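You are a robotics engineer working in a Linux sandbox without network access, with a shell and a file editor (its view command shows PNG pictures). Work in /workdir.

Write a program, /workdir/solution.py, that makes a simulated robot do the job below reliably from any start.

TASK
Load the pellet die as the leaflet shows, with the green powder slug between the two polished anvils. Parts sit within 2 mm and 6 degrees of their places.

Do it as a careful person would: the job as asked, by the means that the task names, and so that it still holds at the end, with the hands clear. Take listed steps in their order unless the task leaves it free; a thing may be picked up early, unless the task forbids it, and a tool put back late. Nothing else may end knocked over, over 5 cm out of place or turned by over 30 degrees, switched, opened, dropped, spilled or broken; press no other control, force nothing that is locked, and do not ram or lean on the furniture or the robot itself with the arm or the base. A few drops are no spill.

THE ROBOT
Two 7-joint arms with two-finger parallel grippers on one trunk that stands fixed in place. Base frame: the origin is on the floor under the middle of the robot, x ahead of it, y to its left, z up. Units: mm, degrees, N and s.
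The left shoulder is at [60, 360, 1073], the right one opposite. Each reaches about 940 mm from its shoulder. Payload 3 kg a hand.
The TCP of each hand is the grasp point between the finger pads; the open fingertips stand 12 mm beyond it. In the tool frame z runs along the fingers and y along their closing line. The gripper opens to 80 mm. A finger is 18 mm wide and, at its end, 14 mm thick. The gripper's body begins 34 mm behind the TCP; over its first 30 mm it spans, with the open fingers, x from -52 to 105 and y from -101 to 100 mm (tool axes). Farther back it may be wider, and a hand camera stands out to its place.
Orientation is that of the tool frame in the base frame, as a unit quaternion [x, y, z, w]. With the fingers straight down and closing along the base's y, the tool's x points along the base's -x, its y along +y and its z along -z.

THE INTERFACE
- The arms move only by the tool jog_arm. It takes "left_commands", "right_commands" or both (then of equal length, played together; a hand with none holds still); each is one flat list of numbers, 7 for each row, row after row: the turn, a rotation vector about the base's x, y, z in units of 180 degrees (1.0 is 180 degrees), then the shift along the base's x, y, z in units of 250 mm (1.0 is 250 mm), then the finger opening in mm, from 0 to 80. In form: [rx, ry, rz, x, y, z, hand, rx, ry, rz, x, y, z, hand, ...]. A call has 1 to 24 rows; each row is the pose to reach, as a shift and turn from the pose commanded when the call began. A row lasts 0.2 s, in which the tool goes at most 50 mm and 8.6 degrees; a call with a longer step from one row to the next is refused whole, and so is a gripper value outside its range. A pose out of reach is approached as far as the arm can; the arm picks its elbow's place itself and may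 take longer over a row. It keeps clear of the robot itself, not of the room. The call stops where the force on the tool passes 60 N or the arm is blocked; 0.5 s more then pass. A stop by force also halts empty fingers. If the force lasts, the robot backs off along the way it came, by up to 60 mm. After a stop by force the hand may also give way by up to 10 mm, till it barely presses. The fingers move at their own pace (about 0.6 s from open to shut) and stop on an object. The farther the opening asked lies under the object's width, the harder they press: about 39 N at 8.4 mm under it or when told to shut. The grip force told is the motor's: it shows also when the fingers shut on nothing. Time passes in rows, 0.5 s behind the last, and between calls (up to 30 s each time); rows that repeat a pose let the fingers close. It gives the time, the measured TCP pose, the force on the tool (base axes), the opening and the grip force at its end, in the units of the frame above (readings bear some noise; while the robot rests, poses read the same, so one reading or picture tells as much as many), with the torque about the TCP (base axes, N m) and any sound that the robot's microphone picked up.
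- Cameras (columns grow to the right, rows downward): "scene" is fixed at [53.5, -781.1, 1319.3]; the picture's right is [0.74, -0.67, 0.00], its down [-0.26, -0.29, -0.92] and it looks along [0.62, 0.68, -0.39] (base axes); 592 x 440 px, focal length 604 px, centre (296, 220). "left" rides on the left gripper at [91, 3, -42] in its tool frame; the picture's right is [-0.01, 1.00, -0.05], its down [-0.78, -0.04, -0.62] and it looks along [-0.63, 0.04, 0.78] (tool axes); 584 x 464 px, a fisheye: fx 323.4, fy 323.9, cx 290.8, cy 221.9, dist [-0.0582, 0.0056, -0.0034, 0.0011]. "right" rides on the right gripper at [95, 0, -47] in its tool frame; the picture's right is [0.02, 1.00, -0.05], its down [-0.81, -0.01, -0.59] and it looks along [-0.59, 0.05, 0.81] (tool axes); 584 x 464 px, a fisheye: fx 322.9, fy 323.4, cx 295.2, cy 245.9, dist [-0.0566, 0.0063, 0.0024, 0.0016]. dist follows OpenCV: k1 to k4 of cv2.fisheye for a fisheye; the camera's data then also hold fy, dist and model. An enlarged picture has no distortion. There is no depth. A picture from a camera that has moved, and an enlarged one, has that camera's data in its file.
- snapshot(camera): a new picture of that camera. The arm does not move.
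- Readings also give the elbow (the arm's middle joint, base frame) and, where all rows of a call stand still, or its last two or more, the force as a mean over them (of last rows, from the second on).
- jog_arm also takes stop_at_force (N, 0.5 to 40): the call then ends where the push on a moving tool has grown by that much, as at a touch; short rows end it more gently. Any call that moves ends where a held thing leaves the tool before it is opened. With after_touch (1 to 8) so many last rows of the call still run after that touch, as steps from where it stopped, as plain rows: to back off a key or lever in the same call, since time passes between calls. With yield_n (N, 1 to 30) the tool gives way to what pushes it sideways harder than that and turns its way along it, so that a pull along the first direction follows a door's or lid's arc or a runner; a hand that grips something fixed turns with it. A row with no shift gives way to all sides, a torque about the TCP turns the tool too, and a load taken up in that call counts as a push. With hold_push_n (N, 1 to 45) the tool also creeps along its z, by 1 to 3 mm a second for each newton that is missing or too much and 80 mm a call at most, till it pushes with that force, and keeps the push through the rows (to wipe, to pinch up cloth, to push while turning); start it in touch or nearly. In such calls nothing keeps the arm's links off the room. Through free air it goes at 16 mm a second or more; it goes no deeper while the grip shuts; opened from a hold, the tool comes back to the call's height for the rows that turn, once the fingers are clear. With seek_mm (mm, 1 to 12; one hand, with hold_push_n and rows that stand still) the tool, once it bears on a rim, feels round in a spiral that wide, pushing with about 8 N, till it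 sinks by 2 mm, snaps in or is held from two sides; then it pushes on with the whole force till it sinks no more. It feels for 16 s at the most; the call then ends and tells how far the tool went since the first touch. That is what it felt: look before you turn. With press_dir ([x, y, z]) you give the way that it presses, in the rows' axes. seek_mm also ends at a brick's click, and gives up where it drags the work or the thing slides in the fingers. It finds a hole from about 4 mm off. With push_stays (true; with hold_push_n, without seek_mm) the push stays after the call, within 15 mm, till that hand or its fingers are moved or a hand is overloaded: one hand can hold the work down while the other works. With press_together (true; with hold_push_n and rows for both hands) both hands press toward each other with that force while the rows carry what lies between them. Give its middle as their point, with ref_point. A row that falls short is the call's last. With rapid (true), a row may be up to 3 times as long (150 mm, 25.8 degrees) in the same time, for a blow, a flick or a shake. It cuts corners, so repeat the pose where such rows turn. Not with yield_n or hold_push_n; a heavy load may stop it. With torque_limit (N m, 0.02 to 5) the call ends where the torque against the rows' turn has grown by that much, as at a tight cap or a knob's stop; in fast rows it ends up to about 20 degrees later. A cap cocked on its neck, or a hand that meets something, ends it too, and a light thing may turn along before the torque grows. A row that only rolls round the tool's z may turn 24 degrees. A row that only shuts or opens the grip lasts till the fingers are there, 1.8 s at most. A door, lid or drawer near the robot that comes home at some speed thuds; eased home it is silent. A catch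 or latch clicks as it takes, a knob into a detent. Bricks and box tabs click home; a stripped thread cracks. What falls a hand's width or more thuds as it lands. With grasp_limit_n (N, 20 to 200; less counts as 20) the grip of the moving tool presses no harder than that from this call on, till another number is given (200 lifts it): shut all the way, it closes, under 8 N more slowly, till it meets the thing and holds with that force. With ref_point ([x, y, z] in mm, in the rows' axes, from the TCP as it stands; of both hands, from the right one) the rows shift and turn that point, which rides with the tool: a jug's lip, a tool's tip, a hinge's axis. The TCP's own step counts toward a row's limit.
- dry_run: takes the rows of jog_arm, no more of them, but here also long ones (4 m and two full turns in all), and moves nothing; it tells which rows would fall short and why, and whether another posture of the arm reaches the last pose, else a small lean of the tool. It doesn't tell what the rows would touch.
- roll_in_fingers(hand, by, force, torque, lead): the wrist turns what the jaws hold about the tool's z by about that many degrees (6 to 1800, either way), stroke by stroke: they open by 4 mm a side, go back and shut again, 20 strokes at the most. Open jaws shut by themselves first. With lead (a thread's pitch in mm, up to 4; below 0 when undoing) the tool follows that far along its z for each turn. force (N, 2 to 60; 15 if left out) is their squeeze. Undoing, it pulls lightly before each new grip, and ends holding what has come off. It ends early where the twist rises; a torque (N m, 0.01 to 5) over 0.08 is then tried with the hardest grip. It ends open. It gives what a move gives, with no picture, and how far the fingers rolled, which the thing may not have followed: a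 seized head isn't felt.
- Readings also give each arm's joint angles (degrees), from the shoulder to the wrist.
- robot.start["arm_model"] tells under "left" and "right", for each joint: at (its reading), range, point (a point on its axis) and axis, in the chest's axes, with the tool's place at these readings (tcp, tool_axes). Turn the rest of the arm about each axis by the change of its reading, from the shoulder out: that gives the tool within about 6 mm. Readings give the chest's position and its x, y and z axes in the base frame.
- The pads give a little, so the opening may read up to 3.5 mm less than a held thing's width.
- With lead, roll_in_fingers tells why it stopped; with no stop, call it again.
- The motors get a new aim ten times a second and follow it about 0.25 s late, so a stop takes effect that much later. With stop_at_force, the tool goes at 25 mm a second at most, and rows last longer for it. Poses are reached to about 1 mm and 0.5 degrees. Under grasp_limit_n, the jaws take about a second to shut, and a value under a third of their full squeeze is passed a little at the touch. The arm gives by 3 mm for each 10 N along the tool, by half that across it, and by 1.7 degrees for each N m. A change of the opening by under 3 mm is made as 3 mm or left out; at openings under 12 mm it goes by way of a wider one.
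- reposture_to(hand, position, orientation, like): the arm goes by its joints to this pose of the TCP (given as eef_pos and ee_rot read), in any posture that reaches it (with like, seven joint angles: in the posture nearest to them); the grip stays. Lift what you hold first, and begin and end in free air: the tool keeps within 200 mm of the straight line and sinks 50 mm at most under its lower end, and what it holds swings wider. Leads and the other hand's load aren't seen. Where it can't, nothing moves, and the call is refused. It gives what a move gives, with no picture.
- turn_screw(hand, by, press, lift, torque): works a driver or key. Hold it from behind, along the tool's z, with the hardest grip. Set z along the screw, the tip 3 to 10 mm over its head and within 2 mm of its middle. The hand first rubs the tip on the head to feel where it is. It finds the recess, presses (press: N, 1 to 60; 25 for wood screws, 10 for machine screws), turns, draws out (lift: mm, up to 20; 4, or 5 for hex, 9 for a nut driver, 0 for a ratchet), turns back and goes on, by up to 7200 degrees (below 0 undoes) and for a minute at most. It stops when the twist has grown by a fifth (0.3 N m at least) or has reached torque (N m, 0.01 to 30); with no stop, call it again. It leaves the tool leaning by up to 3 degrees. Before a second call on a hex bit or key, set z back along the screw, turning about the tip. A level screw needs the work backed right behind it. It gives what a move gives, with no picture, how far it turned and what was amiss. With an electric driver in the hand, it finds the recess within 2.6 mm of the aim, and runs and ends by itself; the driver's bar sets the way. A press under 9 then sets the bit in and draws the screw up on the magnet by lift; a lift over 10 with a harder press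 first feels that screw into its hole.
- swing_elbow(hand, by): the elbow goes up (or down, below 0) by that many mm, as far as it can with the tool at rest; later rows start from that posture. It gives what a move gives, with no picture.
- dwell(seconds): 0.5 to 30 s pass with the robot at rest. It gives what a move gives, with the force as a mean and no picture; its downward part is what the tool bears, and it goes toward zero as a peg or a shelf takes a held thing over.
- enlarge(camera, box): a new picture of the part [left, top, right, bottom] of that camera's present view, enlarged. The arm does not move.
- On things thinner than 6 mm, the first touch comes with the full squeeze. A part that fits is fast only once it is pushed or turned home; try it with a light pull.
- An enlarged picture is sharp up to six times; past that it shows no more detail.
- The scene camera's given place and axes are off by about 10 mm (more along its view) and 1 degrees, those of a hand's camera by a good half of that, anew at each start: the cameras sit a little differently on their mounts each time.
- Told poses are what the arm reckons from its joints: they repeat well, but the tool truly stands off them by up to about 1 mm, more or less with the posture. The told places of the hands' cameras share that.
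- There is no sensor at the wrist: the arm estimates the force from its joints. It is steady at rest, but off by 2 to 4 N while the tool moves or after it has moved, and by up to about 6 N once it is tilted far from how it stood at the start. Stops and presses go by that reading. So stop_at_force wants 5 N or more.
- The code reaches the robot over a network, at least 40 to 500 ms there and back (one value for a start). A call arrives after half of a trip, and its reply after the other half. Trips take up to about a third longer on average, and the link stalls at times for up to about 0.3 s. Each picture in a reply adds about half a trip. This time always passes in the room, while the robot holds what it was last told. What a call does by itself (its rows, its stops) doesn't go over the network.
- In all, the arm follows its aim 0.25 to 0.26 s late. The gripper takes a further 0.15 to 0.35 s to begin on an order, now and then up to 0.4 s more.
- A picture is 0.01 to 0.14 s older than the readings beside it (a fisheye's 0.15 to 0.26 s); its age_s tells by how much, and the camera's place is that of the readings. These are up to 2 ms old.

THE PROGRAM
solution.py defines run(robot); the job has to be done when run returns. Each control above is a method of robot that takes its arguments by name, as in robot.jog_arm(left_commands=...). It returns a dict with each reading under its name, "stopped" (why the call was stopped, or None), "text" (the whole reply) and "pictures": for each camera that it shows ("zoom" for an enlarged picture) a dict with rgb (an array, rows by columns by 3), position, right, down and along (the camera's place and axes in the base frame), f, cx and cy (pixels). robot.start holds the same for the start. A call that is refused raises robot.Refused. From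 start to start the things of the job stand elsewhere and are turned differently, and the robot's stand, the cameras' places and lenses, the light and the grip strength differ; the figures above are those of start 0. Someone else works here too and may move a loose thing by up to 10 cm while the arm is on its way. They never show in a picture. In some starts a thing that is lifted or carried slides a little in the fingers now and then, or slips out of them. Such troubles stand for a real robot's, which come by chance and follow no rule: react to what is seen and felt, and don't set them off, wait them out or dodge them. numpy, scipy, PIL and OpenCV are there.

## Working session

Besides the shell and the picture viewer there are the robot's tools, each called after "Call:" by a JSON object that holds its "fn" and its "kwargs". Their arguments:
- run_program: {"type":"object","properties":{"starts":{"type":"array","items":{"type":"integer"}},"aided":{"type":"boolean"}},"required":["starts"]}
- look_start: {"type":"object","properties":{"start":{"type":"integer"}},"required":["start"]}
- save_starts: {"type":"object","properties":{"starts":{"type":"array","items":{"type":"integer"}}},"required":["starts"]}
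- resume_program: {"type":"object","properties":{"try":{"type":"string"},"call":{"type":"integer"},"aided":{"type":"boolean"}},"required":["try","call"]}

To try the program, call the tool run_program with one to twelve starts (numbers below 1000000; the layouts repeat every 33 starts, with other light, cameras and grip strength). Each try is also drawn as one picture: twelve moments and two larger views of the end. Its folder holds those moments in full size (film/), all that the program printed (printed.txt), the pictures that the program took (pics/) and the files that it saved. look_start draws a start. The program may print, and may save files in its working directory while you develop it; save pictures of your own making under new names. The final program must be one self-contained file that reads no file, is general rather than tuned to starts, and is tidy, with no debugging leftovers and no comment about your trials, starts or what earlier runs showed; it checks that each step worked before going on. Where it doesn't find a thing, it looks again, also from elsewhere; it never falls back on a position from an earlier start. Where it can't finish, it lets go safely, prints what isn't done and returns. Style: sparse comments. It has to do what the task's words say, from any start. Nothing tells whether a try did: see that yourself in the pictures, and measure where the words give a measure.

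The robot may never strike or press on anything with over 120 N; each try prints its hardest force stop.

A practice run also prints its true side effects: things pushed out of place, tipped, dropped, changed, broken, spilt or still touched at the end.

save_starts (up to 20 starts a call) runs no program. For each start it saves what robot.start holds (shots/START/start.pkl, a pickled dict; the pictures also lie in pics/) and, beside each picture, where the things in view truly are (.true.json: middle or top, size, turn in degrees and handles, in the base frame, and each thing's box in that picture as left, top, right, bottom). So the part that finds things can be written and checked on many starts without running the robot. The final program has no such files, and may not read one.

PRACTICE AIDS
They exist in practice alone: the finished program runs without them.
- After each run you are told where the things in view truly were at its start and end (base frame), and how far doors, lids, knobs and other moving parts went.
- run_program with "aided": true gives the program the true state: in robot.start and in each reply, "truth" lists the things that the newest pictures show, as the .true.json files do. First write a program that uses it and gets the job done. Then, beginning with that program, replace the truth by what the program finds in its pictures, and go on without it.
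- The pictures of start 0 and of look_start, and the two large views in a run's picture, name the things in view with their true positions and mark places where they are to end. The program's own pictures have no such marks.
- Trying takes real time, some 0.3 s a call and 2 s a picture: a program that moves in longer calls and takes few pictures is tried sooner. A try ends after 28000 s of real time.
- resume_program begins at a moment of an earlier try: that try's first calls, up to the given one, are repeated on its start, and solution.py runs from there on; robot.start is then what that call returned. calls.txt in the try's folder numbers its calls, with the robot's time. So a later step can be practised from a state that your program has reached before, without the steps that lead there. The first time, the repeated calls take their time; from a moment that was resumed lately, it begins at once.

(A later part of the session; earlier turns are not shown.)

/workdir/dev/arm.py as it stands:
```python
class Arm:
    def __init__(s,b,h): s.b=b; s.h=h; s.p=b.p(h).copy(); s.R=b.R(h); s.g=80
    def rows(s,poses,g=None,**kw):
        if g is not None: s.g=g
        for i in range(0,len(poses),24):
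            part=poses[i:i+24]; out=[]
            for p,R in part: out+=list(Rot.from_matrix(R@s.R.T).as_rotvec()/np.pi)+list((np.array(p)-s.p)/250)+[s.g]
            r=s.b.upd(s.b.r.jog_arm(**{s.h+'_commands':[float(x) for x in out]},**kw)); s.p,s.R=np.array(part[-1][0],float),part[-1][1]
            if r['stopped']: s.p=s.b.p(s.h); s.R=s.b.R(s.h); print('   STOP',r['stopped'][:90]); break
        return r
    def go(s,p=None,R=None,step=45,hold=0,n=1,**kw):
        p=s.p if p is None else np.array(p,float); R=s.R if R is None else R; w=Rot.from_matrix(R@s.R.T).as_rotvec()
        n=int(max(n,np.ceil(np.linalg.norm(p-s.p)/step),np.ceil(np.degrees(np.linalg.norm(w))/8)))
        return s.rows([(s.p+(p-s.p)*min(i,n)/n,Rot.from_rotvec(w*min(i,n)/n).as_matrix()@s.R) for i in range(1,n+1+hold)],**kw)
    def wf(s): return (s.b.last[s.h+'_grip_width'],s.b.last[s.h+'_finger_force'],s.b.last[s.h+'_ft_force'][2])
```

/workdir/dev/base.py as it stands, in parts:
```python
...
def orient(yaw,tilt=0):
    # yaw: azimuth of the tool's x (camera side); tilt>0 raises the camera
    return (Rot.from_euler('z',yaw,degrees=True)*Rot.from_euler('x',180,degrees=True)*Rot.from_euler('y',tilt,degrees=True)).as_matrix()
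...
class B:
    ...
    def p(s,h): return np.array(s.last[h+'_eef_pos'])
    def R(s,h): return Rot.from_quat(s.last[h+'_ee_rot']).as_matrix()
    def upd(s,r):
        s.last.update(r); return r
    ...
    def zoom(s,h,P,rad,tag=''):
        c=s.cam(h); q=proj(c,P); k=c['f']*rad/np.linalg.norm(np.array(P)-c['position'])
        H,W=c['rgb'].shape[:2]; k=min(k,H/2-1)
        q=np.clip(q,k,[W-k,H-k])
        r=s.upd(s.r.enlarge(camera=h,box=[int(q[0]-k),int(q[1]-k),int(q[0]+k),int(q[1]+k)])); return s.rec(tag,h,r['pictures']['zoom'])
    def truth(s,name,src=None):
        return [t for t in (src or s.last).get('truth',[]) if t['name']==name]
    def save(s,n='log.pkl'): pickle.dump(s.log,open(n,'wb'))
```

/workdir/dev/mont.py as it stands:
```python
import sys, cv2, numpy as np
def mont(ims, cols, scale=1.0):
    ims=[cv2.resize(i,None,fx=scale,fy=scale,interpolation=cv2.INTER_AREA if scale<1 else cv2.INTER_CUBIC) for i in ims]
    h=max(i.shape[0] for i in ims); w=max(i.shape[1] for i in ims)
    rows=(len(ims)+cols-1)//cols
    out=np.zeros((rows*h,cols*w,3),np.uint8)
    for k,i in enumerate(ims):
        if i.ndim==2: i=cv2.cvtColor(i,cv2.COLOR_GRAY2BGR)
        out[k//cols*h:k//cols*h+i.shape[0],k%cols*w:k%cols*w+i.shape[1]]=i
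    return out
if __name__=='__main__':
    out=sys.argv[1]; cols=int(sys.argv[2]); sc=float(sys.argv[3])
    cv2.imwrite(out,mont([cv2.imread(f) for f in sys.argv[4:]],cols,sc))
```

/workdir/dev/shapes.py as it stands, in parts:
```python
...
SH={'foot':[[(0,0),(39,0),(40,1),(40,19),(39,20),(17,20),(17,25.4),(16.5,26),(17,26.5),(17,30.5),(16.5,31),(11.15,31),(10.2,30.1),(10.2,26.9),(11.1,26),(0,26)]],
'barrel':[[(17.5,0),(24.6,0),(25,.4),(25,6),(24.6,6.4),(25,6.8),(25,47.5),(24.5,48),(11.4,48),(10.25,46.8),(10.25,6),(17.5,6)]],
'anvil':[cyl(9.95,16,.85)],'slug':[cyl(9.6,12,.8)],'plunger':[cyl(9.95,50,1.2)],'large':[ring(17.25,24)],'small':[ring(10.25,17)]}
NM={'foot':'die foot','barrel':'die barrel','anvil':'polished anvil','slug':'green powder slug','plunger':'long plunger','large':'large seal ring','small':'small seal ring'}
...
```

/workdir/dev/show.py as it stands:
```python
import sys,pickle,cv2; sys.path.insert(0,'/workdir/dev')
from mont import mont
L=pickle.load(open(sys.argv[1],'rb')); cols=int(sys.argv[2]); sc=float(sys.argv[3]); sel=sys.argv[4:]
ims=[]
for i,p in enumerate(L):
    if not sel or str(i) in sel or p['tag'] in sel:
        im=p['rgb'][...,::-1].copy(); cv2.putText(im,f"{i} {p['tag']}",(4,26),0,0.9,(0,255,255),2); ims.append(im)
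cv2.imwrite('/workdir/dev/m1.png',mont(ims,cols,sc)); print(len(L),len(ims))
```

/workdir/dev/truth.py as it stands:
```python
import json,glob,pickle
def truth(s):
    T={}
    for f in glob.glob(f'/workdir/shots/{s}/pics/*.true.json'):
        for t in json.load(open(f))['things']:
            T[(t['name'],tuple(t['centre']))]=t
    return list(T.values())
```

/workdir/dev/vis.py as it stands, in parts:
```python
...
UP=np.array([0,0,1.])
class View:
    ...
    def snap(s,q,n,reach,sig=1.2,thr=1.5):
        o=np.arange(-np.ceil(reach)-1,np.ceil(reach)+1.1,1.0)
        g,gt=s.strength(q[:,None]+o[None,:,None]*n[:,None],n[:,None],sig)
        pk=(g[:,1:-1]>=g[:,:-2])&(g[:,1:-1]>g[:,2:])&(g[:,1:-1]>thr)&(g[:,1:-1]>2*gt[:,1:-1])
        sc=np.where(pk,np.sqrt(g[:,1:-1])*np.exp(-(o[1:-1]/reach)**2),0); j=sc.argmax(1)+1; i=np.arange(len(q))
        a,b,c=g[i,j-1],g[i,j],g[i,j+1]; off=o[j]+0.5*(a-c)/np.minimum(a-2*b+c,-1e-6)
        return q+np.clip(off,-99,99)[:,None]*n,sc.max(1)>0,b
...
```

View /workdir/dev/m1.png

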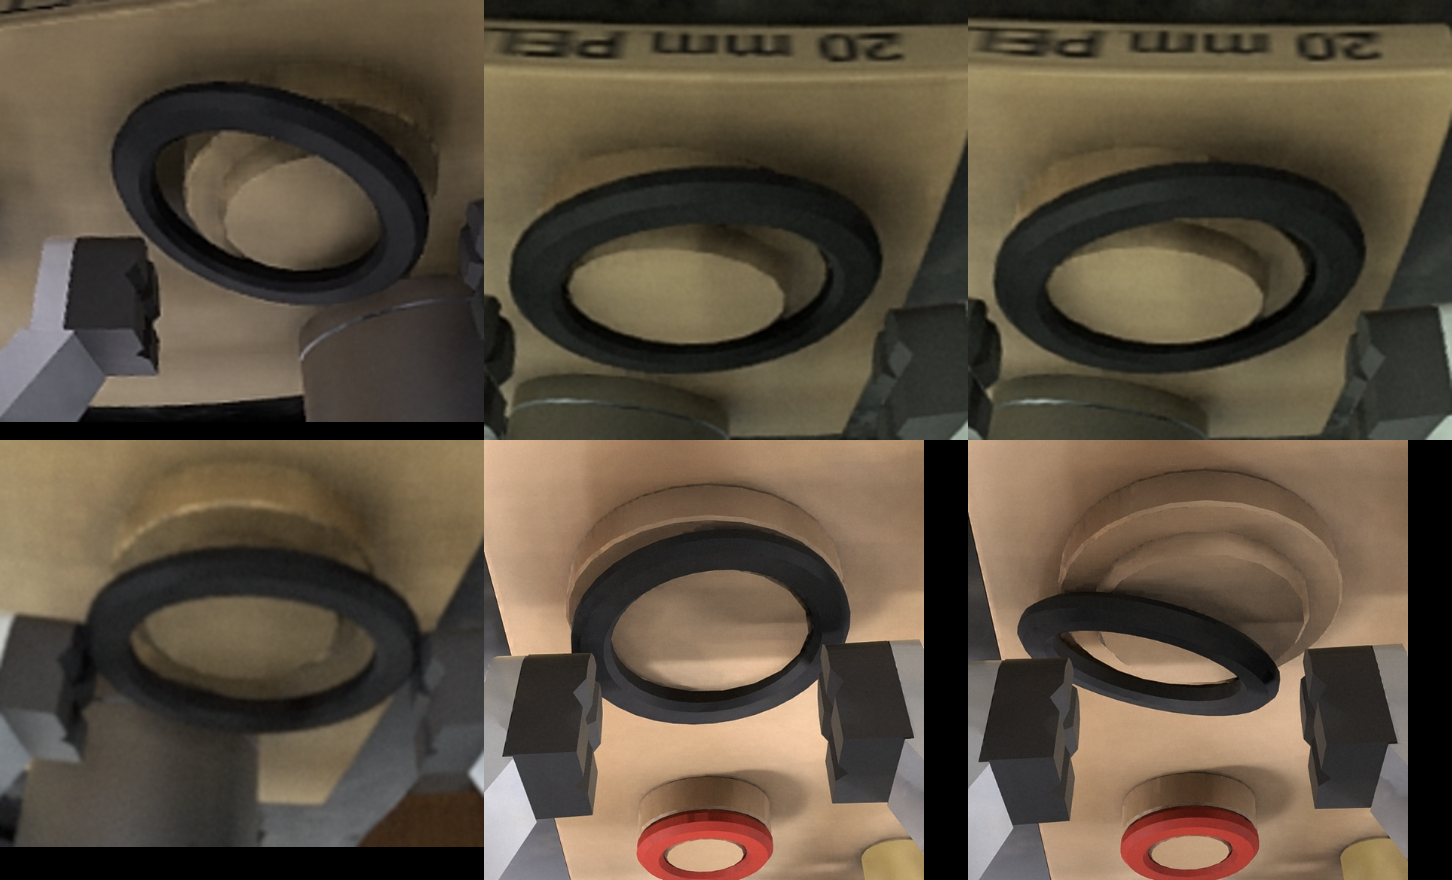

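```bash
cd /workdir && python - <<'E'
import sys; sys.path.insert(0,'dev')
from truth import truth
import numpy as np
out=[]
for s in range(33):
    T={t['name']:t for t in truth(s)}
    try:
        b=T['die parts board']; k=np.mean([T['long plunger']['size'][2]/50,T['die barrel']['size'][2]/48,T['die barrel']['size'][0]/50,T['large seal ring']['size'][0]/48,T['small seal ring']['size'][0]/34])
        sx,sy,sz=np.array(b['size'])/[300,150,22]; out.append((max(sx,sy)/k,s,k,sx/k,sy/k,sz))
    except KeyError as e: print(s,e)
for o in sorted(out)[::-1]: print('%.3f s%d k %.3f long %.3f short %.3f sz %.2f'%o)
E
cat > dev/exp7.py <<'E'
np.set_printoptions(precision=2,suppress=True,linewidth=170)
def run(robot):
    b=B(robot)
    try: go(b,robot)
    finally: b.save()
def go(b,robot):
    h='left'; a=Arm(b,h); o=Arm(b,'right'); o.go([350,-450,1200])
    T=lambda n:b.truth(n,robot.start)[0]
    k=np.mean([T('long plunger')['size'][2]/50,T('die barrel')['size'][2]/48,T('die barrel')['size'][0]/50,T(NM['large'])['size'][0]/48,T(NM['small'])['size'][0]/34])
    C={n:np.array(T(NM[n])['centre']) for n in('large','small')}
    def tr(n): return [(t['centre'],t['tilt'],t.get('yaw')) for nn in (NM[n],'die parts board') for t in b.truth(nn)]
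    def attempt(n,tip,dx,g,R=orient(180,0)):
        c=C[n]-UP*2.5*k; r=max(r for r,z in SH[n][0])*k; off=UP*(12+tip)+R[:,0]*dx
        a.go(c+off+UP*62,R,g=round(2*r+8)); a.go(c+off+UP*12,R,hold=1)
        a.go(c+off,step=5,hold=1); er=b.p(h)-c-off
        a.go(g=g,hold=3); out=[a.wf()[:2]]; b.upd(robot.dwell(seconds=3)); out.append(a.wf()[:2])
        for z in (1,2,3,5,8):
            a.go(c+off+UP*z,step=1,hold=1); b.zoom(h,c+UP*3,r*1.4,n); t=tr(n); out.append((z,*a.wf()[:2],t[0][0][2]-float(C[n][2]),t[0][1]))
        up=t[0][0][2]-C[n][2]
        print(n,'OD %.1f'%(2*r),'tip',tip,'g',g,er,'|',out)
        if up>2: a.go(a.p-UP*(up-1),step=1,hold=1)
        a.go(g=round(2*r+8),hold=3); a.go(c+UP*74,R,step=15); b.snap(h,n); C[n][:2]=tr(n)[0][0][:2]
    for tip,g in ((1,49),(-2,49),(-2,47),(-5.8,49)): attempt('large',tip,0,g)
    for tip,g in ((1,34),(-2,34),(-5.8,34)): attempt('small',tip,0,g,orient(90))
E
cat dev/base.py dev/vis.py dev/shapes.py dev/arm.py dev/exp7.py > solution.py
```

```text
5 'die parts board'
22 'die parts board'
28 'die parts board'
1.130 s0 k 0.956 long 1.095 short 1.130 sz 0.95
1.129 s7 k 0.939 long 1.129 short 1.065 sz 1.09
1.110 s25 k 0.931 long 1.110 short 1.052 sz 1.00
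1.100 s4 k 0.939 long 1.058 short 1.100 sz 1.00
1.099 s19 k 0.961 long 1.099 short 1.054 sz 1.05
1.090 s11 k 0.917 long 1.051 short 1.090 sz 1.00
1.089 s2 k 0.961 long 1.023 short 1.089 sz 0.91
1.080 s31 k 1.000 long 1.080 short 1.040 sz 0.91
1.076 s18 k 0.917 long 1.058 short 1.076 sz 0.95
1.075 s12 k 0.961 long 1.075 short 0.964 sz 0.91
1.073 s26 k 1.000 long 1.033 short 1.073 sz 0.95
1.060 s27 k 1.000 long 0.923 short 1.060 sz 1.05
1.046 s23 k 1.016 long 1.046 short 0.990 sz 0.95
1.033 s9 k 1.039 long 0.908 short 1.033 sz 1.05
1.009 s24 k 1.061 long 1.009 short 0.918 sz 1.09
0.999 s13 k 0.978 long 0.999 short 0.961 sz 0.95
0.993 s17 k 1.000 long 0.993 short 0.940 sz 1.00
0.992 s10 k 1.039 long 0.992 short 0.905 sz 1.09
0.989 s16 k 1.039 long 0.982 short 0.989 sz 1.00
0.985 s30 k 1.083 long 0.985 short 0.966 sz 0.95
0.985 s8 k 1.083 long 0.923 short 0.985 sz 0.91
0.980 s1 k 1.061 long 0.889 short 0.980 sz 1.05
0.976 s20 k 1.039 long 0.895 short 0.976 sz 1.05
0.974 s32 k 1.061 long 0.974 short 0.943 sz 1.05
0.974 s15 k 1.061 long 0.958 short 0.974 sz 0.95
0.962 s14 k 1.061 long 0.883 short 0.962 sz 1.00
0.949 s3 k 1.061 long 0.933 short 0.949 sz 0.95
0.930 s29 k 1.083 long 0.886 short 0.930 sz 1.09
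0.917 s6 k 1.083 long 0.871 short 0.917 sz 1.00
0.902 s21 k 1.061 long 0.902 short 0.874 sz 1.00
```

Call:
{"fn": "run_program", "kwargs": {"starts": [3], "aided": true}}

```text
start 3: the program ran to its end; ended at 182 s after 128 calls; force stops 0; side effects: none; picture: runs/015_start3/film.png
truly, at the start (base frame, mm): die foot middle [749.0, -226.0, 867.0], turned -104.0 degrees; large seal ring middle [724.0, 97.0, 870.0], turned -151.0 degrees; polished anvil middle [714.0, -28.0, 868.0], turned -149.0 degrees; die barrel middle [794.0, 76.0, 885.0], turned 122.0 degrees; green powder slug middle [793.0, -60.0, 866.0], turned -47.0 degrees; polished anvil middle [731.0, -122.0, 868.0], turned -105.0 degrees; long plunger middle [788.0, -118.0, 886.0], turned 112.0 degrees; small seal ring middle [720.0, 16.0, 870.0], turned 4.0 degrees; die parts board middle [761.0, -13.0, 860.0], turned -91.0 degrees
truly, at the end (base frame, mm): die foot middle [749.0, -226.0, 867.0], turned -104.0 degrees; large seal ring middle [723.0, 97.0, 870.0], turned -151.0 degrees; polished anvil middle [713.0, -28.0, 868.0], turned -149.0 degrees; die barrel middle [794.0, 76.0, 885.0], turned 122.0 degrees; green powder slug middle [793.0, -60.0, 866.0], turned -47.0 degrees; polished anvil middle [731.0, -122.0, 868.0], turned -105.0 degrees; long plunger middle [788.0, -118.0, 886.0], turned 112.0 degrees; small seal ring middle [719.0, 17.0, 870.0], turned 0.0 degrees; die parts board middle [760.0, -13.0, 860.0], turned -91.0 degrees; balance tare button middle [997.0, -17.0, 901.0], slid to -0.0 (shut 0.0, open 3.0); glass rod middle [929.0, -177.0, 854.0], turned -91.0 degrees; balance power switch middle [998.0, 123.0, 900.0], turned to -7.0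 degrees (shut -7.0, open 7.0); hot plate stirrer heat dial middle [979.0, -156.0, 907.0], turned to 81.5 degrees (shut 0.0, open 240.0); main bench first top drawer middle [866.0, -90.0, 678.0], slid to 0.0 (shut 0.0, open 370.0); hot plate stirrer power switch middle [979.0, -208.0, 900.0], turned to -7.0 degrees (shut -7.0, open 7.0); hot plate stirrer speed dial middle [977.0, -260.0, 907.0], turned to 222.1 degrees (shut 0.0, open 240.0)
truly, parts that move: balance power switch turns from -7 (shut) to 7 (open) degrees: -7 at the start, -7 to -7 on the way, -7 at the end; balance tare button slides from 0 (shut) to 3 (open) mm: -0 at the start, -0 to -0 on the way, -0 at the end; main bench first top drawer slides from 0 (shut) to 370 (open) mm: 0 at the start, 0 to 0 on the way, 0 at the end; hot plate stirrer heat dial turns from 0 (shut) to 240 (open) degrees: 81.5 at the start, 81.5 to 81.5 on the way, 81.5 at the end; hot plate stirrer power switch turns from -7 (shut) to 7 (open) degrees: -7 at the start, -7 to -7 on the way, -7 at the end; hot plate stirrer speed dial turns from 0 (shut) to 240 (open) degrees: 222.1 at the start, 222.1 to 222.1 on the way, 222.1 at the end
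(50.5, 8.2), (1, 50.5, 7.3, 1.0, 0), (2, 50.2, 4.9, 0.0, 0), (3, 50.2, 5.1, 1.0, 0), (5, 49.0, 0.0, 0.0, 0), (8, 49.0, 0.1, 0.0, 0)]
   STOP stopped in row 3 (left hand): the held thing left the tool; the commanded pose is now the 
   STOP stopped in row 4 (left hand): the held thing left the tool; the commanded pose is now the 
large OD 50.9 tip -2 g 49 [-0.1  -0.1   0.25] | [(50.5, 7.7), (50.5, 8.0), (1, 50.5, 7.2, 1.0, 0), (2, 50.0, 4.4, 1.0, 0), (3, 50.0, 5.5, 0.0, 0), (5, 50.0, 5.0, 0.0, 0), (8, 49.0, 0.1, 0.0, 0)]
   STOP stopped in row 2 (left hand): the held thing left the tool; the commanded pose is now the 
   STOP stopped in row 3 (left hand): the held thing left the tool; the commanded pose is now the 
   STOP stopped in row 3 (left hand): the held thing left the tool; the commanded pose is now the 
   STOP stopped in row 4 (left hand): the held thing left the tool; the commanded pose is now the 
large OD 50.9 tip -2 g 47 [ 0.1  -0.3  -0.15] | [(50.2, 23.2), (50.2, 22.7), (1, 49.6, 19.6, 0.0, 0), (2, 48.8, 16.5, 0.0, 0), (3, 48.8, 16.6, 0.0, 0), (5, 46.0, 0.1, 0.0, 0), (8, 37.0, 0.0, 0.0, 0)]
   STOP stopped in row 3 (left hand): the held thing left the tool; the commanded pose is now the 
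large OD 50.9 tip -5.8 g 49 [-0.2  -0.4  -0.35] | [(50.7, 6.5), (50.7, 7.2), (1, 50.5, 6.0, 1.0, 0), (2, 50.5, 8.3, 0.0, 0), (3, 50.7, 9.3, 1.0, 0), (5, 49.0, 2.0, 0.0, 0), (8, 50.2, 6.8, 0.0, 0)]
   STOP stopped in row 2 (left hand): the held thing left the tool; the commanded pose is now the 
small OD 36.1 tip 1 g 34 [ 0.    0.1  -0.35] | [(35.5, 9.4), (35.5, 9.0), (1, 35.5, 9.1, 1.0, 0), (2, 34.8, 5.4, 1.0, 2), (3, 34.0, 1.9, 1.0, 6), (5, 33.6, 0.0, 1.0, 5), (8, 33.6, 0.1, 1.0, 6)]
   STOP stopped in row 2 (left hand): the held thing left the tool; the commanded pose is now the 
small OD 36.1 tip -2 g 34 [-0.5  -0.3  -0.35] | [(35.3, 8.5), (35.3, 8.7), (1, 35.1, 7.0, 1.0, 6), (2, 33.8, 0.8, 2.0, 9), (3, 33.6, 0.2, 2.0, 9), (5, 33.6, 0.9, 4.0, 9), (8, 33.6, 0.6, 7.0, 9)]
   STOP stopped in row 2 (left hand): the held thing left the tool; the commanded pose is now the 
   STOP stopped in row 3 (left hand): the held thing left the tool; the commanded pose is now the 
   STOP stopped in row 3 (left hand): the held thing left the tool; the commanded pose is now the 
small OD 36.1 tip -5.8 g 34 [0.1  0.3  0.65] | [(35.5, 13.5), (35.5, 13.4), (1, 35.5, 13.3, 0.0, 0), (2, 34.8, 9.9, 1.0, 1), (3, 35.5, 11.6, 1.0, 2), (5, 33.4, 1.5, 1.0, 5), (8, 33.2, 1.6, 2.0, 5)]
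```

```bash
cd /workdir && python dev/show.py runs/015_start3/log.pkl 5 0.55 6 7 8 9 10 12 13 14 15 16 18 19 20 21 22
```

```text
42 15
```

View /workdir/dev/m1.png

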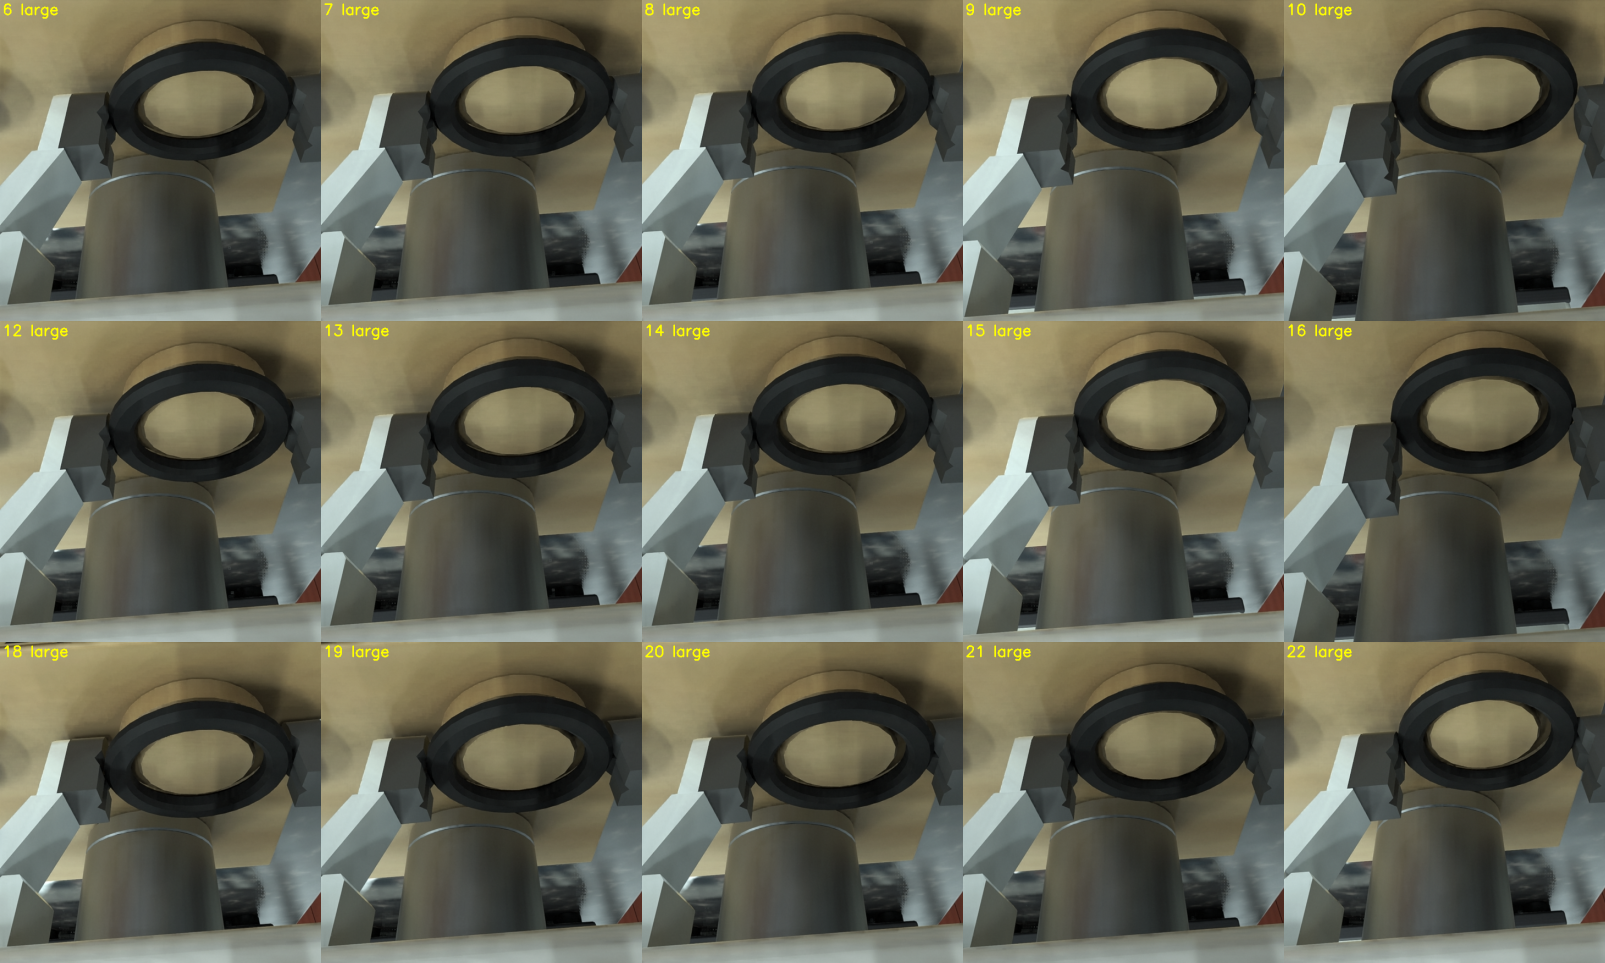

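```bash
cd /workdir && sed -i "s/; print('   STOP',r\['stopped'\]\[:90\]); break/; s.why=r['stopped']; break/" dev/arm.py && cat > dev/exp8.py <<'E'
np.set_printoptions(precision=2,suppress=True,linewidth=170)
def run(robot):
    b=B(robot)
    try: go(b,robot)
    finally: b.save()
def go(b,robot):
    h='left'; a=Arm(b,h); o=Arm(b,'right'); o.go([350,-450,1200]); f=open('out.txt','w')
    T=lambda n:b.truth(n,robot.start)[0]
    k=np.mean([T('long plunger')['size'][2]/50,T('die barrel')['size'][2]/48,T('die barrel')['size'][0]/50,T(NM['large'])['size'][0]/48,T(NM['small'])['size'][0]/34])
    C={n:np.array(T(NM[n])['centre']) for n in('large','small')}; C0={n:C[n].copy() for n in C}
    def tr(n): return [(t['centre'],t['tilt'],t.get('yaw')) for nn in (NM[n],'die parts board') for t in b.truth(nn)]
    def attempt(n,tip,g,step,yaw):
        R=orient(yaw); c=C[n]-UP*2.5*k; r=max(r for r,z in SH[n][0])*k; off=UP*(12+tip)
        a.go(c+UP*24,R,g=round(2*r+8)); a.go(c+off,step=5,hold=1)
        a.go(g=g,hold=3); w=a.wf()[:2]
        if .15<w[1]<30:
            r1=a.go(c+off+UP*14,step=step,hold=1); z=b.p(h)[2]-(c+off)[2]; a.go(c+off+UP*14,step=step,hold=1)
            b.snap(h,n); t=tr(n); up=t[0][0][2]-C[n][2]
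            print(n,'tip',tip,'g',g,'step',step,'yaw',yaw,'|',w,'stop %.1f'%z if r1['stopped'] else '',a.wf()[:2],'up',up,t[0][1:],file=f,flush=True)
            if up>3: a.go(a.p+np.r_[C0[n][:2]-t[0][0][:2],0]); a.go(a.p-UP*(up-1.5),step=3,hold=1)
            a.go(g=round(2*r+8),hold=3); a.go(c+UP*24,R,step=15)
            C[n][:2]=C0[n][:2] if up>3 else t[0][0][:2]
        else: print(n,'tip',tip,'g',g,'yaw',yaw,'|',w,file=f,flush=True); a.go(g=round(2*r+8),hold=3)
    a.go(C['large']+UP*100)
    for tip in (1,-4):
        for step in (1,5,14):
            for g,yaw in ((50,180),(50,188),(49,188),(49,193),(48,195),(47,195)): attempt('large',tip,g,step,yaw)
E
cat dev/base.py dev/vis.py dev/shapes.py dev/arm.py dev/exp8.py > solution.py
```

```text
(no output)
```

Call:
{"fn": "run_program", "kwargs": {"starts": [3], "aided": true}}

```text
start 3: the program ran to its end; ended at 448 s after 296 calls; force stops 0; side effects: the hand isn't clear of die seal; picture: runs/016_start3/film.png
truly, at the start (base frame, mm): die foot middle [749.0, -226.0, 867.0], turned -104.0 degrees; large seal ring middle [724.0, 97.0, 870.0], turned -151.0 degrees; polished anvil middle [714.0, -28.0, 868.0], turned -149.0 degrees; die barrel middle [794.0, 76.0, 885.0], turned 122.0 degrees; green powder slug middle [793.0, -60.0, 866.0], turned -47.0 degrees; polished anvil middle [731.0, -122.0, 868.0], turned -105.0 degrees; long plunger middle [788.0, -118.0, 886.0], turned 112.0 degrees; small seal ring middle [720.0, 16.0, 870.0], turned 4.0 degrees; die parts board middle [761.0, -13.0, 860.0], turned -91.0 degrees
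truly, at the end (base frame, mm): die foot middle [749.0, -226.0, 867.0], turned -104.0 degrees; large seal ring middle [725.0, 97.0, 870.0], turned -150.0 degrees; polished anvil middle [714.0, -28.0, 868.0], turned -149.0 degrees; die barrel middle [794.0, 76.0, 885.0], turned 122.0 degrees; green powder slug middle [793.0, -61.0, 866.0], turned -47.0 degrees; polished anvil middle [731.0, -122.0, 868.0], turned -105.0 degrees; long plunger middle [789.0, -118.0, 886.0], turned 112.0 degrees; small seal ring middle [720.0, 16.0, 870.0], turned 4.0 degrees; die parts board middle [761.0, -13.0, 860.0], turned -91.0 degrees; balance power switch middle [998.0, 123.0, 900.0], turned to -7.0 degrees (shut -7.0, open 7.0); balance tare button middle [997.0, -17.0, 901.0], slid to -0.0 (shut 0.0, open 3.0); main bench first top drawer middle [866.0, -90.0, 678.0], slid to 0.0 (shut 0.0, open 370.0); glass rod middle [929.0, -177.0, 854.0], turned -91.0 degrees; hot plate stirrer heat dial middle [979.0, -156.0, 907.0], turned to 81.5 degrees (shut 0.0, open 240.0); balance middle [1099.0, 50.0, 887.0], turned -91.0 degrees; hot plate stirrer power switch middle [979.0, -208.0, 900.0], turned to -7.0 degrees (shut -7.0, open 7.0)
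truly, parts that move: balance power switch turns from -7 (shut) to 7 (open) degrees: -7 at the start, -7 to -7 on the way, -7 at the end; balance tare button slides from 0 (shut) to 3 (open) mm: -0 at the start, -0 to -0 on the way, -0 at the end; hot plate stirrer heat dial turns from 0 (shut) to 240 (open) degrees: 81.5 at the start, 81.5 to 81.5 on the way, 81.5 at the end; main bench first top drawer slides from 0 (shut) to 370 (open) mm: 0 at the start, 0 to 0 on the way, 0 at the end; hot plate stirrer power switch turns from -7 (shut) to 7 (open) degrees: -7 at the start, -7 to -7 on the way, -7 at the end
```

```bash
cd /workdir && cat runs/016_start3/out.txt
```

```text
large tip 1 g 50 step 1 yaw 180 | (50.9, 4.2) stop 5.0 (50.0, 0.0) up 0.0 (0, -151.0)
large tip 1 g 50 step 1 yaw 188 | (50.4, 1.5)  (50.0, 0.1) up 0.0 (0, -151.0)
large tip 1 g 49 step 1 yaw 188 | (50.2, 4.8) stop 5.3 (49.0, 0.1) up 0.0 (0, -151.0)
large tip 1 g 49 step 1 yaw 193 | (49.4, 1.6)  (49.2, 0.6) up 13.0 (0, -151.0)
large tip 1 g 48 step 1 yaw 195 | (49.0, 9.9) stop 2.8 (46.9, 0.0) up 0.0 (0, -150.0)
large tip 1 g 47 step 1 yaw 195 | (49.0, 14.2) stop 2.4 (46.0, 0.1) up 0.0 (0, -150.0)
large tip 1 g 50 step 5 yaw 180 | (50.9, 3.9) stop 14.4 (50.0, 0.0) up 0.0 (0, -150.0)
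large tip 1 g 50 step 5 yaw 188 | (50.5, 1.8)  (50.0, 0.1) up 0.0 (0, -150.0)
large tip 1 g 49 step 5 yaw 188 | (50.2, 5.7) stop 10.7 (49.0, 0.1) up 0.0 (0, -150.0)
large tip 1 g 49 step 5 yaw 193 | (49.6, 1.9)  (49.2, 1.1) up 13.0 (0, -151.0)
large tip 1 g 48 step 5 yaw 195 | (49.0, 9.7) stop 10.3 (46.9, 0.0) up 0.0 (0, -150.0)
large tip 1 g 47 step 5 yaw 195 | (49.0, 13.8) stop 9.4 (46.0, 0.1) up 0.0 (0, -150.0)
large tip 1 g 50 step 14 yaw 180 | (50.9, 4.4)  (50.0, 0.2) up 0.0 (0, -150.0)
large tip 1 g 50 step 14 yaw 188 | (50.5, 2.1)  (50.4, 0.4) up 13.0 (0, -150.0)
large tip 1 g 49 step 14 yaw 188 | (50.2, 5.9) stop 13.5 (48.8, 0.1) up 0.0 (0, -150.0)
large tip 1 g 49 step 14 yaw 193 | (49.6, 2.9) stop 13.1 (48.8, 0.0) up 0.0 (0, -153.0)
large tip 1 g 48 step 14 yaw 195 | (49.6, 7.3) stop 14.6 (47.9, 0.1) up 0.0 (0, -149.0)
large tip 1 g 47 step 14 yaw 195 | (49.0, 13.9) stop 13.3 (46.0, 0.1) up 0.0 (0, -150.0)
large tip -4 g 50 step 1 yaw 180 | (50.9, 4.1)  (50.4, 1.3) up 12.0 (0, -150.0)
large tip -4 g 50 yaw 188 | (49.6, 44.2)
large tip -4 g 49 step 1 yaw 188 | (50.4, 8.0) stop 3.9 (48.8, 1.8) up 1.0 (0, -150.0)
large tip -4 g 49 yaw 193 | (48.8, 44.1)
large tip -4 g 48 step 1 yaw 195 | (49.2, 6.6) stop 6.2 (47.9, 0.0) up 0.0 (0, -150.0)
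large tip -4 g 47 step 1 yaw 195 | (49.0, 14.3) stop 3.3 (46.4, 1.4) up 0.0 (0, -150.0)
large tip -4 g 50 step 5 yaw 180 | (50.9, 4.8) stop 14.5 (50.2, 1.0) up 6.0 (0, -150.0)
large tip -4 g 50 step 5 yaw 188 | (50.5, 3.8) stop 11.8 (50.2, 1.7) up 8.0 (0, -150.0)
large tip -4 g 49 step 5 yaw 188 | (50.2, 10.0) stop 9.0 (48.1, 0.0) up 0.0 (0, -150.0)
large tip -4 g 49 yaw 193 | (48.6, 44.7)
large tip -4 g 48 step 5 yaw 195 | (49.2, 7.1) stop 10.9 (48.1, 0.9) up 11.0 (0, -151.0)
large tip -4 g 47 step 5 yaw 195 | (49.0, 14.4) stop 9.3 (46.0, 0.2) up 0.0 (3, -150.0)
large tip -4 g 50 step 14 yaw 180 | (50.9, 3.4)  (50.2, 0.8) up 8.0 (4, -148.0)
large tip -4 g 50 step 14 yaw 188 | (50.5, 3.2) stop 14.1 (49.8, 0.0) up 0.0 (0, -149.0)
large tip -4 g 49 step 14 yaw 188 | (50.5, 7.8) stop 13.6 (48.8, 0.1) up 0.0 (0, -149.0)
large tip -4 g 49 step 14 yaw 193 | (49.8, 4.4) stop 13.7 (49.0, 0.9) up 10.0 (0, -149.0)
large tip -4 g 48 step 14 yaw 195 | (49.2, 5.4)  (48.3, 0.8) up 0.0 (4, -151.0)
large tip -4 g 47 step 14 yaw 195 | (49.0, 13.8) stop 13.8 (46.2, 0.0) up 0.0 (0, -150.0)
```

```bash
cd /workdir && cat > dev/exp9.py <<'E'
np.set_printoptions(precision=1,suppress=True,linewidth=170)
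def run(robot):
    b=B(robot)
    try: go(b,robot)
    finally: b.save()
def go(b,robot):
    h='left'; a=Arm(b,h); o=Arm(b,'right'); o.go([300,-550,1200]); f=open('out.txt','w')
    def say(*x): print(*x,file=f,flush=True)
    T=lambda n,i=0:b.truth(NM[n],robot.start)[i]
    k=np.mean([T('plunger')['size'][2]/50,T('barrel')['size'][2]/48,T('barrel')['size'][0]/50,T('large')['size'][0]/48,T('small')['size'][0]/34])
    def tr(n,near=None):
        t=b.truth(NM[n]); t.sort(key=lambda t:np.linalg.norm(np.array(t['centre'])-b.p(h))); return np.array(t[0]['centre']),t[0]['tilt'],t[0]['yaw']
    def axis(t): y=np.radians(t['yaw']-90); return np.array(t['centre'])+[8.6*k*np.cos(y),8.6*k*np.sin(y),-15.5*k]
    F=axis(T('foot')); H=F[2]+150
    def pickring(n,tip,y0):
        c=np.array(T(n)['centre'])-UP*2.5*k; r=max(r for r,z in SH[n][0])*k; yaw=y0+(T(n)['yaw']+15-y0+15)%30-15; g=round(2*r*.966)+1
        a.go(np.r_[c[:2],H],orient(yaw),g=round(2*r+6))
        for i in range(14):
            R=orient(yaw+[0,0,0,3,-3,5,-5,2,-2,7,-7,4,-4,0][i]); a.go(c+UP*(12+tip),R,g=round(2*r+6),hold=1); a.go(g=g,hold=3); w=a.wf()[:2]
            if w[1]>30: a.go(g=round(2*r+6),hold=3); continue
            if w[1]<4:
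                a.go(a.p+UP*8,step=1); a.go(c+UP*(12+tip+14),step=3); b.zoom(h,c+UP*12,r*2,n); t=tr(n); say(n,i,g,w,a.wf()[:2],t,t[0]-b.p(h))
                if t[0][2]-c[2]>10: return g
            else: say(n,i,g,w)
            g+=-1 if w[1]<.4 else (1 if w[1]>5 else 0); a.go(g=round(2*r+6),hold=3)
    def over(n,z):
        nonlocal F
        a.go(np.r_[a.p[:2],H],step=20); a.go(np.r_[F[:2],H],orient(150),step=20); a.go(F+UP*(z+20),step=20); b.zoom(h,a.p-UP*15,50,n)
        F=axis(b.truth(NM['foot'])[0]); t=tr(n); off=t[0]-b.p(h); say(n,'over',t,off,a.wf(),'F',F); return off
    def down(n,off,z0,z1,lim=8):
        out=[]; a.go(F+UP*z0-off,step=5,hold=2); f0=b.last['left_mean force'][2]
        for z in np.arange(z0,z1,-1.):
            a.go(F+UP*z-off,hold=2); out.append((z,b.p(h)[2]+off[2]-F[2],b.last['left_mean force'][2]-f0,*a.wf()[:2]))
            if out[-1][2]>lim: break
        say(np.array(out).T); b.zoom(h,a.p-UP*15,50,n); say(n,'down',tr(n),tr(n)[0]-F)
    def release(n,g):
        a.go(g=g,hold=5); a.go(a.p+UP*30,step=5); b.zoom(h,a.p-UP*45,60,n); say(n,'released',tr(n),(tr(n)[0]-F)/k); a.go(np.r_[a.p[:2],H+20])
    def pick(n,i,r,tipz,yaw):
        c=np.array(T(n,i)['centre']); a.go(np.r_[c[:2],H+20],orient(yaw),g=round(2*r*k+10)); a.go(c+UP*(tipz*k+12),step=20,hold=1); a.go(g=round(2*r*k-7),hold=4); say(n,'grip',a.wf())
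    g=pickring('large',-1,180)
    for i in range(3): b.upd(robot.dwell(seconds=10)); b.snap(h); say('dwell',tr('large'),a.wf())
    off=over('large',45); down('large',off,36*k,22*k); release('large',60)
    pick('anvil',0,10,0,90); off=over('anvil',50); down('anvil',off,41*k,31*k); release('anvil',30)
    pick('barrel',0,25,8,180); off=over('barrel',90); down('barrel',off,64*k,44*k,16); release('barrel',64)
    pick('slug',0,9.6,1,180); off=over('slug',95); down('slug',off,81*k,73*k); release('slug',30)
    pick('anvil',1,10,2,90); off=over('anvil',95); down('anvil',off,83*k,72*k); release('anvil',30)
    pick('plunger',0,10,8,180); off=over('plunger',120); down('plunger',off,100*k,91*k); release('plunger',30)
    g=pickring('small',-1,180); off=over('small',135); down('small',off,125*k,112*k); release('small',50)
E
cat dev/base.py dev/vis.py dev/shapes.py dev/arm.py dev/exp9.py > solution.py
```

```text
(no output)
```

Call:
{"fn": "run_program", "kwargs": {"starts": [9], "aided": true}}

```text
start 9: the program ran to its end; ended at 329 s after 228 calls; force stops 1, the hardest at 73 N; side effects: die ram is still touched; picture: runs/017_start9/film.png
truly, at the start (base frame, mm): die foot middle [621.0, -174.0, 868.0], turned 130.0 degrees; large seal ring middle [652.0, 180.0, 873.0], turned 174.0 degrees; polished anvil middle [618.0, 32.0, 870.0], turned -126.0 degrees; die barrel middle [717.0, 155.0, 887.0], turned -137.0 degrees; green powder slug middle [705.0, 49.0, 868.0], turned 14.0 degrees; polished anvil middle [637.0, -25.0, 870.0], turned 162.0 degrees; long plunger middle [717.0, -24.0, 888.0], turned 69.0 degrees; small seal ring middle [642.0, 103.0, 873.0], turned -4.0 degrees; die parts board middle [682.0, 70.0, 863.0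], turned -97.0 degrees; die leaflet middle [669.0, -470.0, 984.0], turned -95.0 degrees; chalk suspension tube middle [850.0, -326.0, 904.0], turned -96.0 degrees; chalk suspension tube middle [841.0, -401.0, 904.0], turned -96.0 degrees
truly, at the end (base frame, mm): die foot middle [620.0, -175.0, 868.0], turned 130.0 degrees; large seal ring middle [627.0, -169.0, 875.0], turned 137.0 degrees; polished anvil middle [627.0, -169.0, 887.0], turned -65.0 degrees; die barrel middle [627.0, -169.0, 902.0], turned -167.0 degrees; green powder slug middle [627.0, -169.0, 901.0], turned -14.0 degrees; polished anvil middle [627.0, -169.0, 915.0], turned -135.0 degrees; long plunger middle [627.0, -169.0, 949.0], turned 40.0 degrees; small seal ring middle [611.0, 67.0, 865.0], turned -111.0 degrees; glass rod middle [836.0, -138.0, 855.0], turned -96.0 degrees; hot plate stirrer power switch middle [886.0, -174.0, 899.0], turned to -7.0 degrees (shut -7.0, open 7.0); hot plate stirrer heat dial middle [890.0, -123.0, 907.0], turned to 82.9 degrees (shut 0.0, open 240.0); die leaflet middle [669.0, -470.0, 984.0], turned -95.0 degrees; die parts board middle [682.0, 69.0, 863.0], turned -97.0 degrees; batch 19 vial middle [594.0, -298.0, 690.0], turned -118.0 degrees; batch 20 vial middle [638.0, -305.0, 690.0], turned -76.0 degrees; batch 24 vial middle [636.0, -352.0, 690.0], turned -98.0 degrees
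truly, parts that move: balance power switch turns from -7 (shut) to 7 (open) degrees: -7 at the start, -7 to -7 on the way, -7 at the end; balance tare button slides from 0 (shut) to 3 (open) mm: -0 at the start, -0 to -0 on the way, -0 at the end; hot plate stirrer heat dial turns from 0 (shut) to 240 (open) degrees: 82.9 at the start, 82.9 to 82.9 on the way, 82.9 at the end; main bench first top drawer slides from 0 (shut) to 370 (open) mm: 0 at the start, 0 to 0 on the way, 0 at the end; balance pan slides from -1 (shut) to 6 (open) mm: 0 at the start, 0 to 0 on the way, 0 at the end; hot plate stirrer power switch turns from -7 (shut) to 7 (open) degrees: -7 at the start, -7 to -7 on the way, -7 at the end; hot plate stirrer speed dial turns from 0 (shut) to 240 (open) degrees: 178.1 at the start, 178.1 to 178.1 on the way, 178.1 at the end
```

```bash
cd /workdir && cat runs/017_start9/out.txt
```

```text
large 0 49 (49.0, 0.0) (49.0, 0.0) (array([652., 180., 873.]), 0, 174.0) [ -0.1   0.2 -22.9]
large 1 48 (48.0, 0.0) (48.0, 0.0) (array([652., 180., 873.]), 0, 174.0) [ -0.1   0.1 -22.8]
large 2 47 (47.8, 2.9) (47.0, 0.0) (array([651., 183., 874.]), 9, 175.0) [ -0.9   3.1 -21.6]
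large 3 47 (47.2, 0.6) (47.2, 0.0) (array([654., 180., 891.]), 18, 179.0) [ 1.8  0.1 -4.3]
dwell (array([654., 180., 891.]), 18, 179.0) (47.2, 0.7, 1.6)
dwell (array([654., 180., 891.]), 18, 179.0) (47.2, 0.7, 1.6)
dwell (array([654., 180., 891.]), 18, 179.0) (47.2, 0.5, 1.6)
large over (array([ 630., -169.,  913.]), 18, 137.0) [ 2.5 -1.2 -4.6] (47.2, 0.2, 2.8) F [ 627.8 -168.3  851.9]
[[37.4 36.4 35.4 34.4 33.4 32.4 31.4 30.4 29.4 28.4 27.4 26.4 25.4 24.4 23.4]
 [38.1 36.9 35.8 34.9 33.7 32.5 31.6 30.8 29.8 29.  27.9 27.7 27.7 27.7 27.7]
 [ 0.1  0.2  0.1 -0.8 -0.2  0.4  0.3  0.9  0.9  1.   0.5  1.8  4.1  5.4  7. ]
 [47.2 47.2 47.  47.  47.  47.  47.  47.  47.  47.2 47.  47.2 47.2 47.2 47.2]
 [ 0.4  0.1  0.2  0.1  0.2  0.1  0.   0.1  0.3  0.3  0.1  0.1  0.2  0.1  0.4]]
large down (array([ 628., -169.,  881.]), 16, 137.0) [ 0.2 -0.7 29.1]
large released (array([ 627., -169.,  875.]), 0, 137.0) [-0.8 -0.7 22.2]
anvil grip (19.6, 23.7, 2.4)
anvil over (array([ 628., -168.,  910.]), 0, -65.0) [  0.4   0.1 -12.8] (19.6, 23.7, -0.1) F [ 626.8 -169.3  851.9]
[[42.6 41.6 40.6 39.6 38.6 37.6 36.6 35.6 34.6 33.6 32.6]
 [42.7 41.6 40.6 39.2 38.1 38.1 37.6 35.4 34.4 34.3 34.3]
 [-0.2 -1.1 -0.7 -1.4 -1.6 -1.6 -0.6 -3.2 -2.1  0.2  1. ]
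 [19.6 19.6 19.6 19.6 19.6 19.6 19.6 19.6 19.6 19.6 19.6]
 [24.1 23.9 24.5 23.8 23.8 24.  23.7 24.  23.9 23.9 23.9]]
anvil down (array([ 627., -169.,  887.]), 0, -65.0) [ 0.2  0.3 35.1]
anvil released (array([ 627., -169.,  887.]), 0, -65.0) [ 0.2  0.2 33.8]
barrel grip (50.2, 24.6, 1.3)
barrel over (array([ 626., -169.,  941.]), 0, -167.0) [ -0.9   0.4 -20.5] (50.2, 23.8, -3.0) F [ 626.8 -169.3  851.9]
[[66.5 65.5 64.5 63.5 62.5 61.5 60.5 59.5 58.5 57.5 56.5 55.5 54.5 53.5 52.5 51.5 50.5 49.5 48.5 47.5 46.5]
 [66.  65.5 64.9 63.3 62.6 62.  60.  59.3 58.5 57.3 56.5 55.3 54.7 53.9 52.1 51.7 50.4 50.2 50.2 50.2 50.1]
 [ 0.2  0.5  0.4 -0.3 -0.8 -1.2 -1.4 -1.  -0.8  0.2  0.3  0.3  0.1 -1.1 -1.1 -0.2 -0.2  0.9  3.8  6.9  9.1]
 [50.2 50.2 50.2 50.2 50.2 50.2 50.2 50.2 50.2 50.2 50.2 50.2 50.2 50.2 50.2 50.2 50.2 50.2 50.2 50.2 50.2]
 [23.9 23.8 23.8 23.8 23.9 24.2 23.3 23.8 23.8 24.  24.  23.5 24.5 24.  24.3 24.  24.6 24.2 24.2 24.1 24.3]]
barrel down (array([ 627., -169.,  902.]), 0, -167.0) [ 0.2  0.3 50.1]
barrel released (array([ 627., -169.,  902.]), 0, -167.0) [ 0.2  0.2 48.2]
slug grip (18.4, 23.2, -0.1)
slug over (array([ 626., -169.,  954.]), 0, -15.0) [ -0.7   0.2 -13.2] (18.4, 23.9, 1.0) F [ 626.8 -169.3  851.9]
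[[84.1 83.1 82.1 81.1 80.1 79.1 78.1 77.1 76.1]
 [84.1 83.3 82.  81.  80.  78.9 77.8 77.  75.8]
 [ 0.2 -0.4 -0.1  0.2  0.   0.9  0.8  0.3  0.6]
 [18.4 18.4 18.4 18.4 18.4 18.4 18.4 18.4 18.4]
 [24.1 23.6 24.  23.7 23.8 23.8 24.2 24.3 24.6]]
slug down (array([ 627., -169.,  928.]), 0, -15.0) [ 0.2  0.3 76.1]
slug released (array([ 627., -169.,  901.]), 0, -15.0) [ 0.2  0.2 47.3]
anvil grip (19.2, 24.0, 1.1)
anvil over (array([ 627., -169.,  953.]), 0, -138.0) [ -0.1   0.3 -14.5] (19.2, 24.3, -0.3) F [ 626.8 -169.3  851.9]
[[86.2 85.2 84.2 83.2 82.2 81.2 80.2 79.2 78.2 77.2 76.2 75.2]
 [86.2 85.1 83.8 82.9 81.7 81.8 80.5 79.4 78.  76.9 75.6 75.7]
 [ 0.1 -1.1 -1.2 -1.2 -1.5 -1.6 -1.1 -2.1 -1.8 -1.8 -1.8 -1.9]
 [19.2 19.2 19.2 19.2 19.2 19.2 19.2 19.2 19.2 19.2 19.2 19.2]
 [23.9 23.5 23.9 23.8 24.  23.8 24.2 24.2 23.9 24.  23.5 23.6]]
anvil down (array([ 627., -169.,  928.]), 0, -137.0) [ 0.2  0.3 76.1]
anvil released (array([ 627., -169.,  916.]), 0, -136.0) [ 0.2  0.2 61.7]
plunger grip (20.0, 23.6, 1.8)
plunger over (array([ 627., -169.,  971.]), 0, 39.0) [  0.3   0.2 -21. ] (20.0, 23.7, -0.4) F [ 626.8 -169.3  851.9]
[[103.9 102.9 101.9 100.9  99.9  98.9  97.9  96.9  95.9  94.9]
 [103.8 102.9 101.7 100.9 100.4  99.   97.8  97.2  97.   96.9]
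 [ -0.2  -0.6   0.   -0.1  -0.5  -1.1  -1.9  -1.7   1.1   2.3]
 [ 20.   20.   20.   20.   20.   20.   20.   20.   20.   20. ]
 [ 23.6  23.4  23.9  23.4  24.6  23.3  24.1  24.1  23.7  24.2]]
plunger down (array([ 627., -169.,  949.]), 0, 39.0) [ 0.2  0.3 97.1]
plunger released (array([ 627., -169.,  949.]), 0, 39.0) [ 0.2  0.2 93.5]
small 0 35 (35.2, 0.1) (35.2, 0.1) (array([642., 103., 873.]), 0, -4.0) [ -0.5  -0.2 -22.4]
small 1 34 (34.0, 0.1) (34.0, 0.1) (array([642., 103., 873.]), 0, -4.0) [ -0.1  -0.4 -22.8]
small 2 33 (33.8, 3.1) (33.6, 1.7) (array([642., 103., 886.]), 0, -4.0) [-0.2 -0.1 -9.4]
small over (array([611.,  67., 865.]), 180, -111.0) [ -15.7  236.4 -141.6] (32.4, 0.1, 0.9) F [ 626.8 -169.3  851.9]
[[129.8 128.8 127.8 126.8 125.8 124.8 123.8 122.8 121.8 120.8 119.8 118.8 117.8 116.8]
 [ 25.3  24.1  23.1  22.1  21.2  20.2  19.6  18.4  17.7  16.6  15.7  14.7  13.2  12.3]
 [ -2.5  -3.5  -1.5  -1.3  -1.5  -1.2  -1.1  -1.2  -1.9  -2.1  -2.8  -1.8  -2.   -1.7]
 [ 32.4  32.4  32.4  32.4  32.4  32.4  32.4  32.4  32.4  32.4  32.4  32.4  32.4  32.4]
 [  0.1   0.1   0.    0.1   0.1   0.1   0.    0.2   0.    0.    0.1   0.1   0.1   0.1]]
small down (array([611.,  67., 865.]), 180, -111.0) [-15.8 236.3  13.1]
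small released (array([611.,  67., 865.]), 180, -111.0) [-15.3 227.5  12.6]
```

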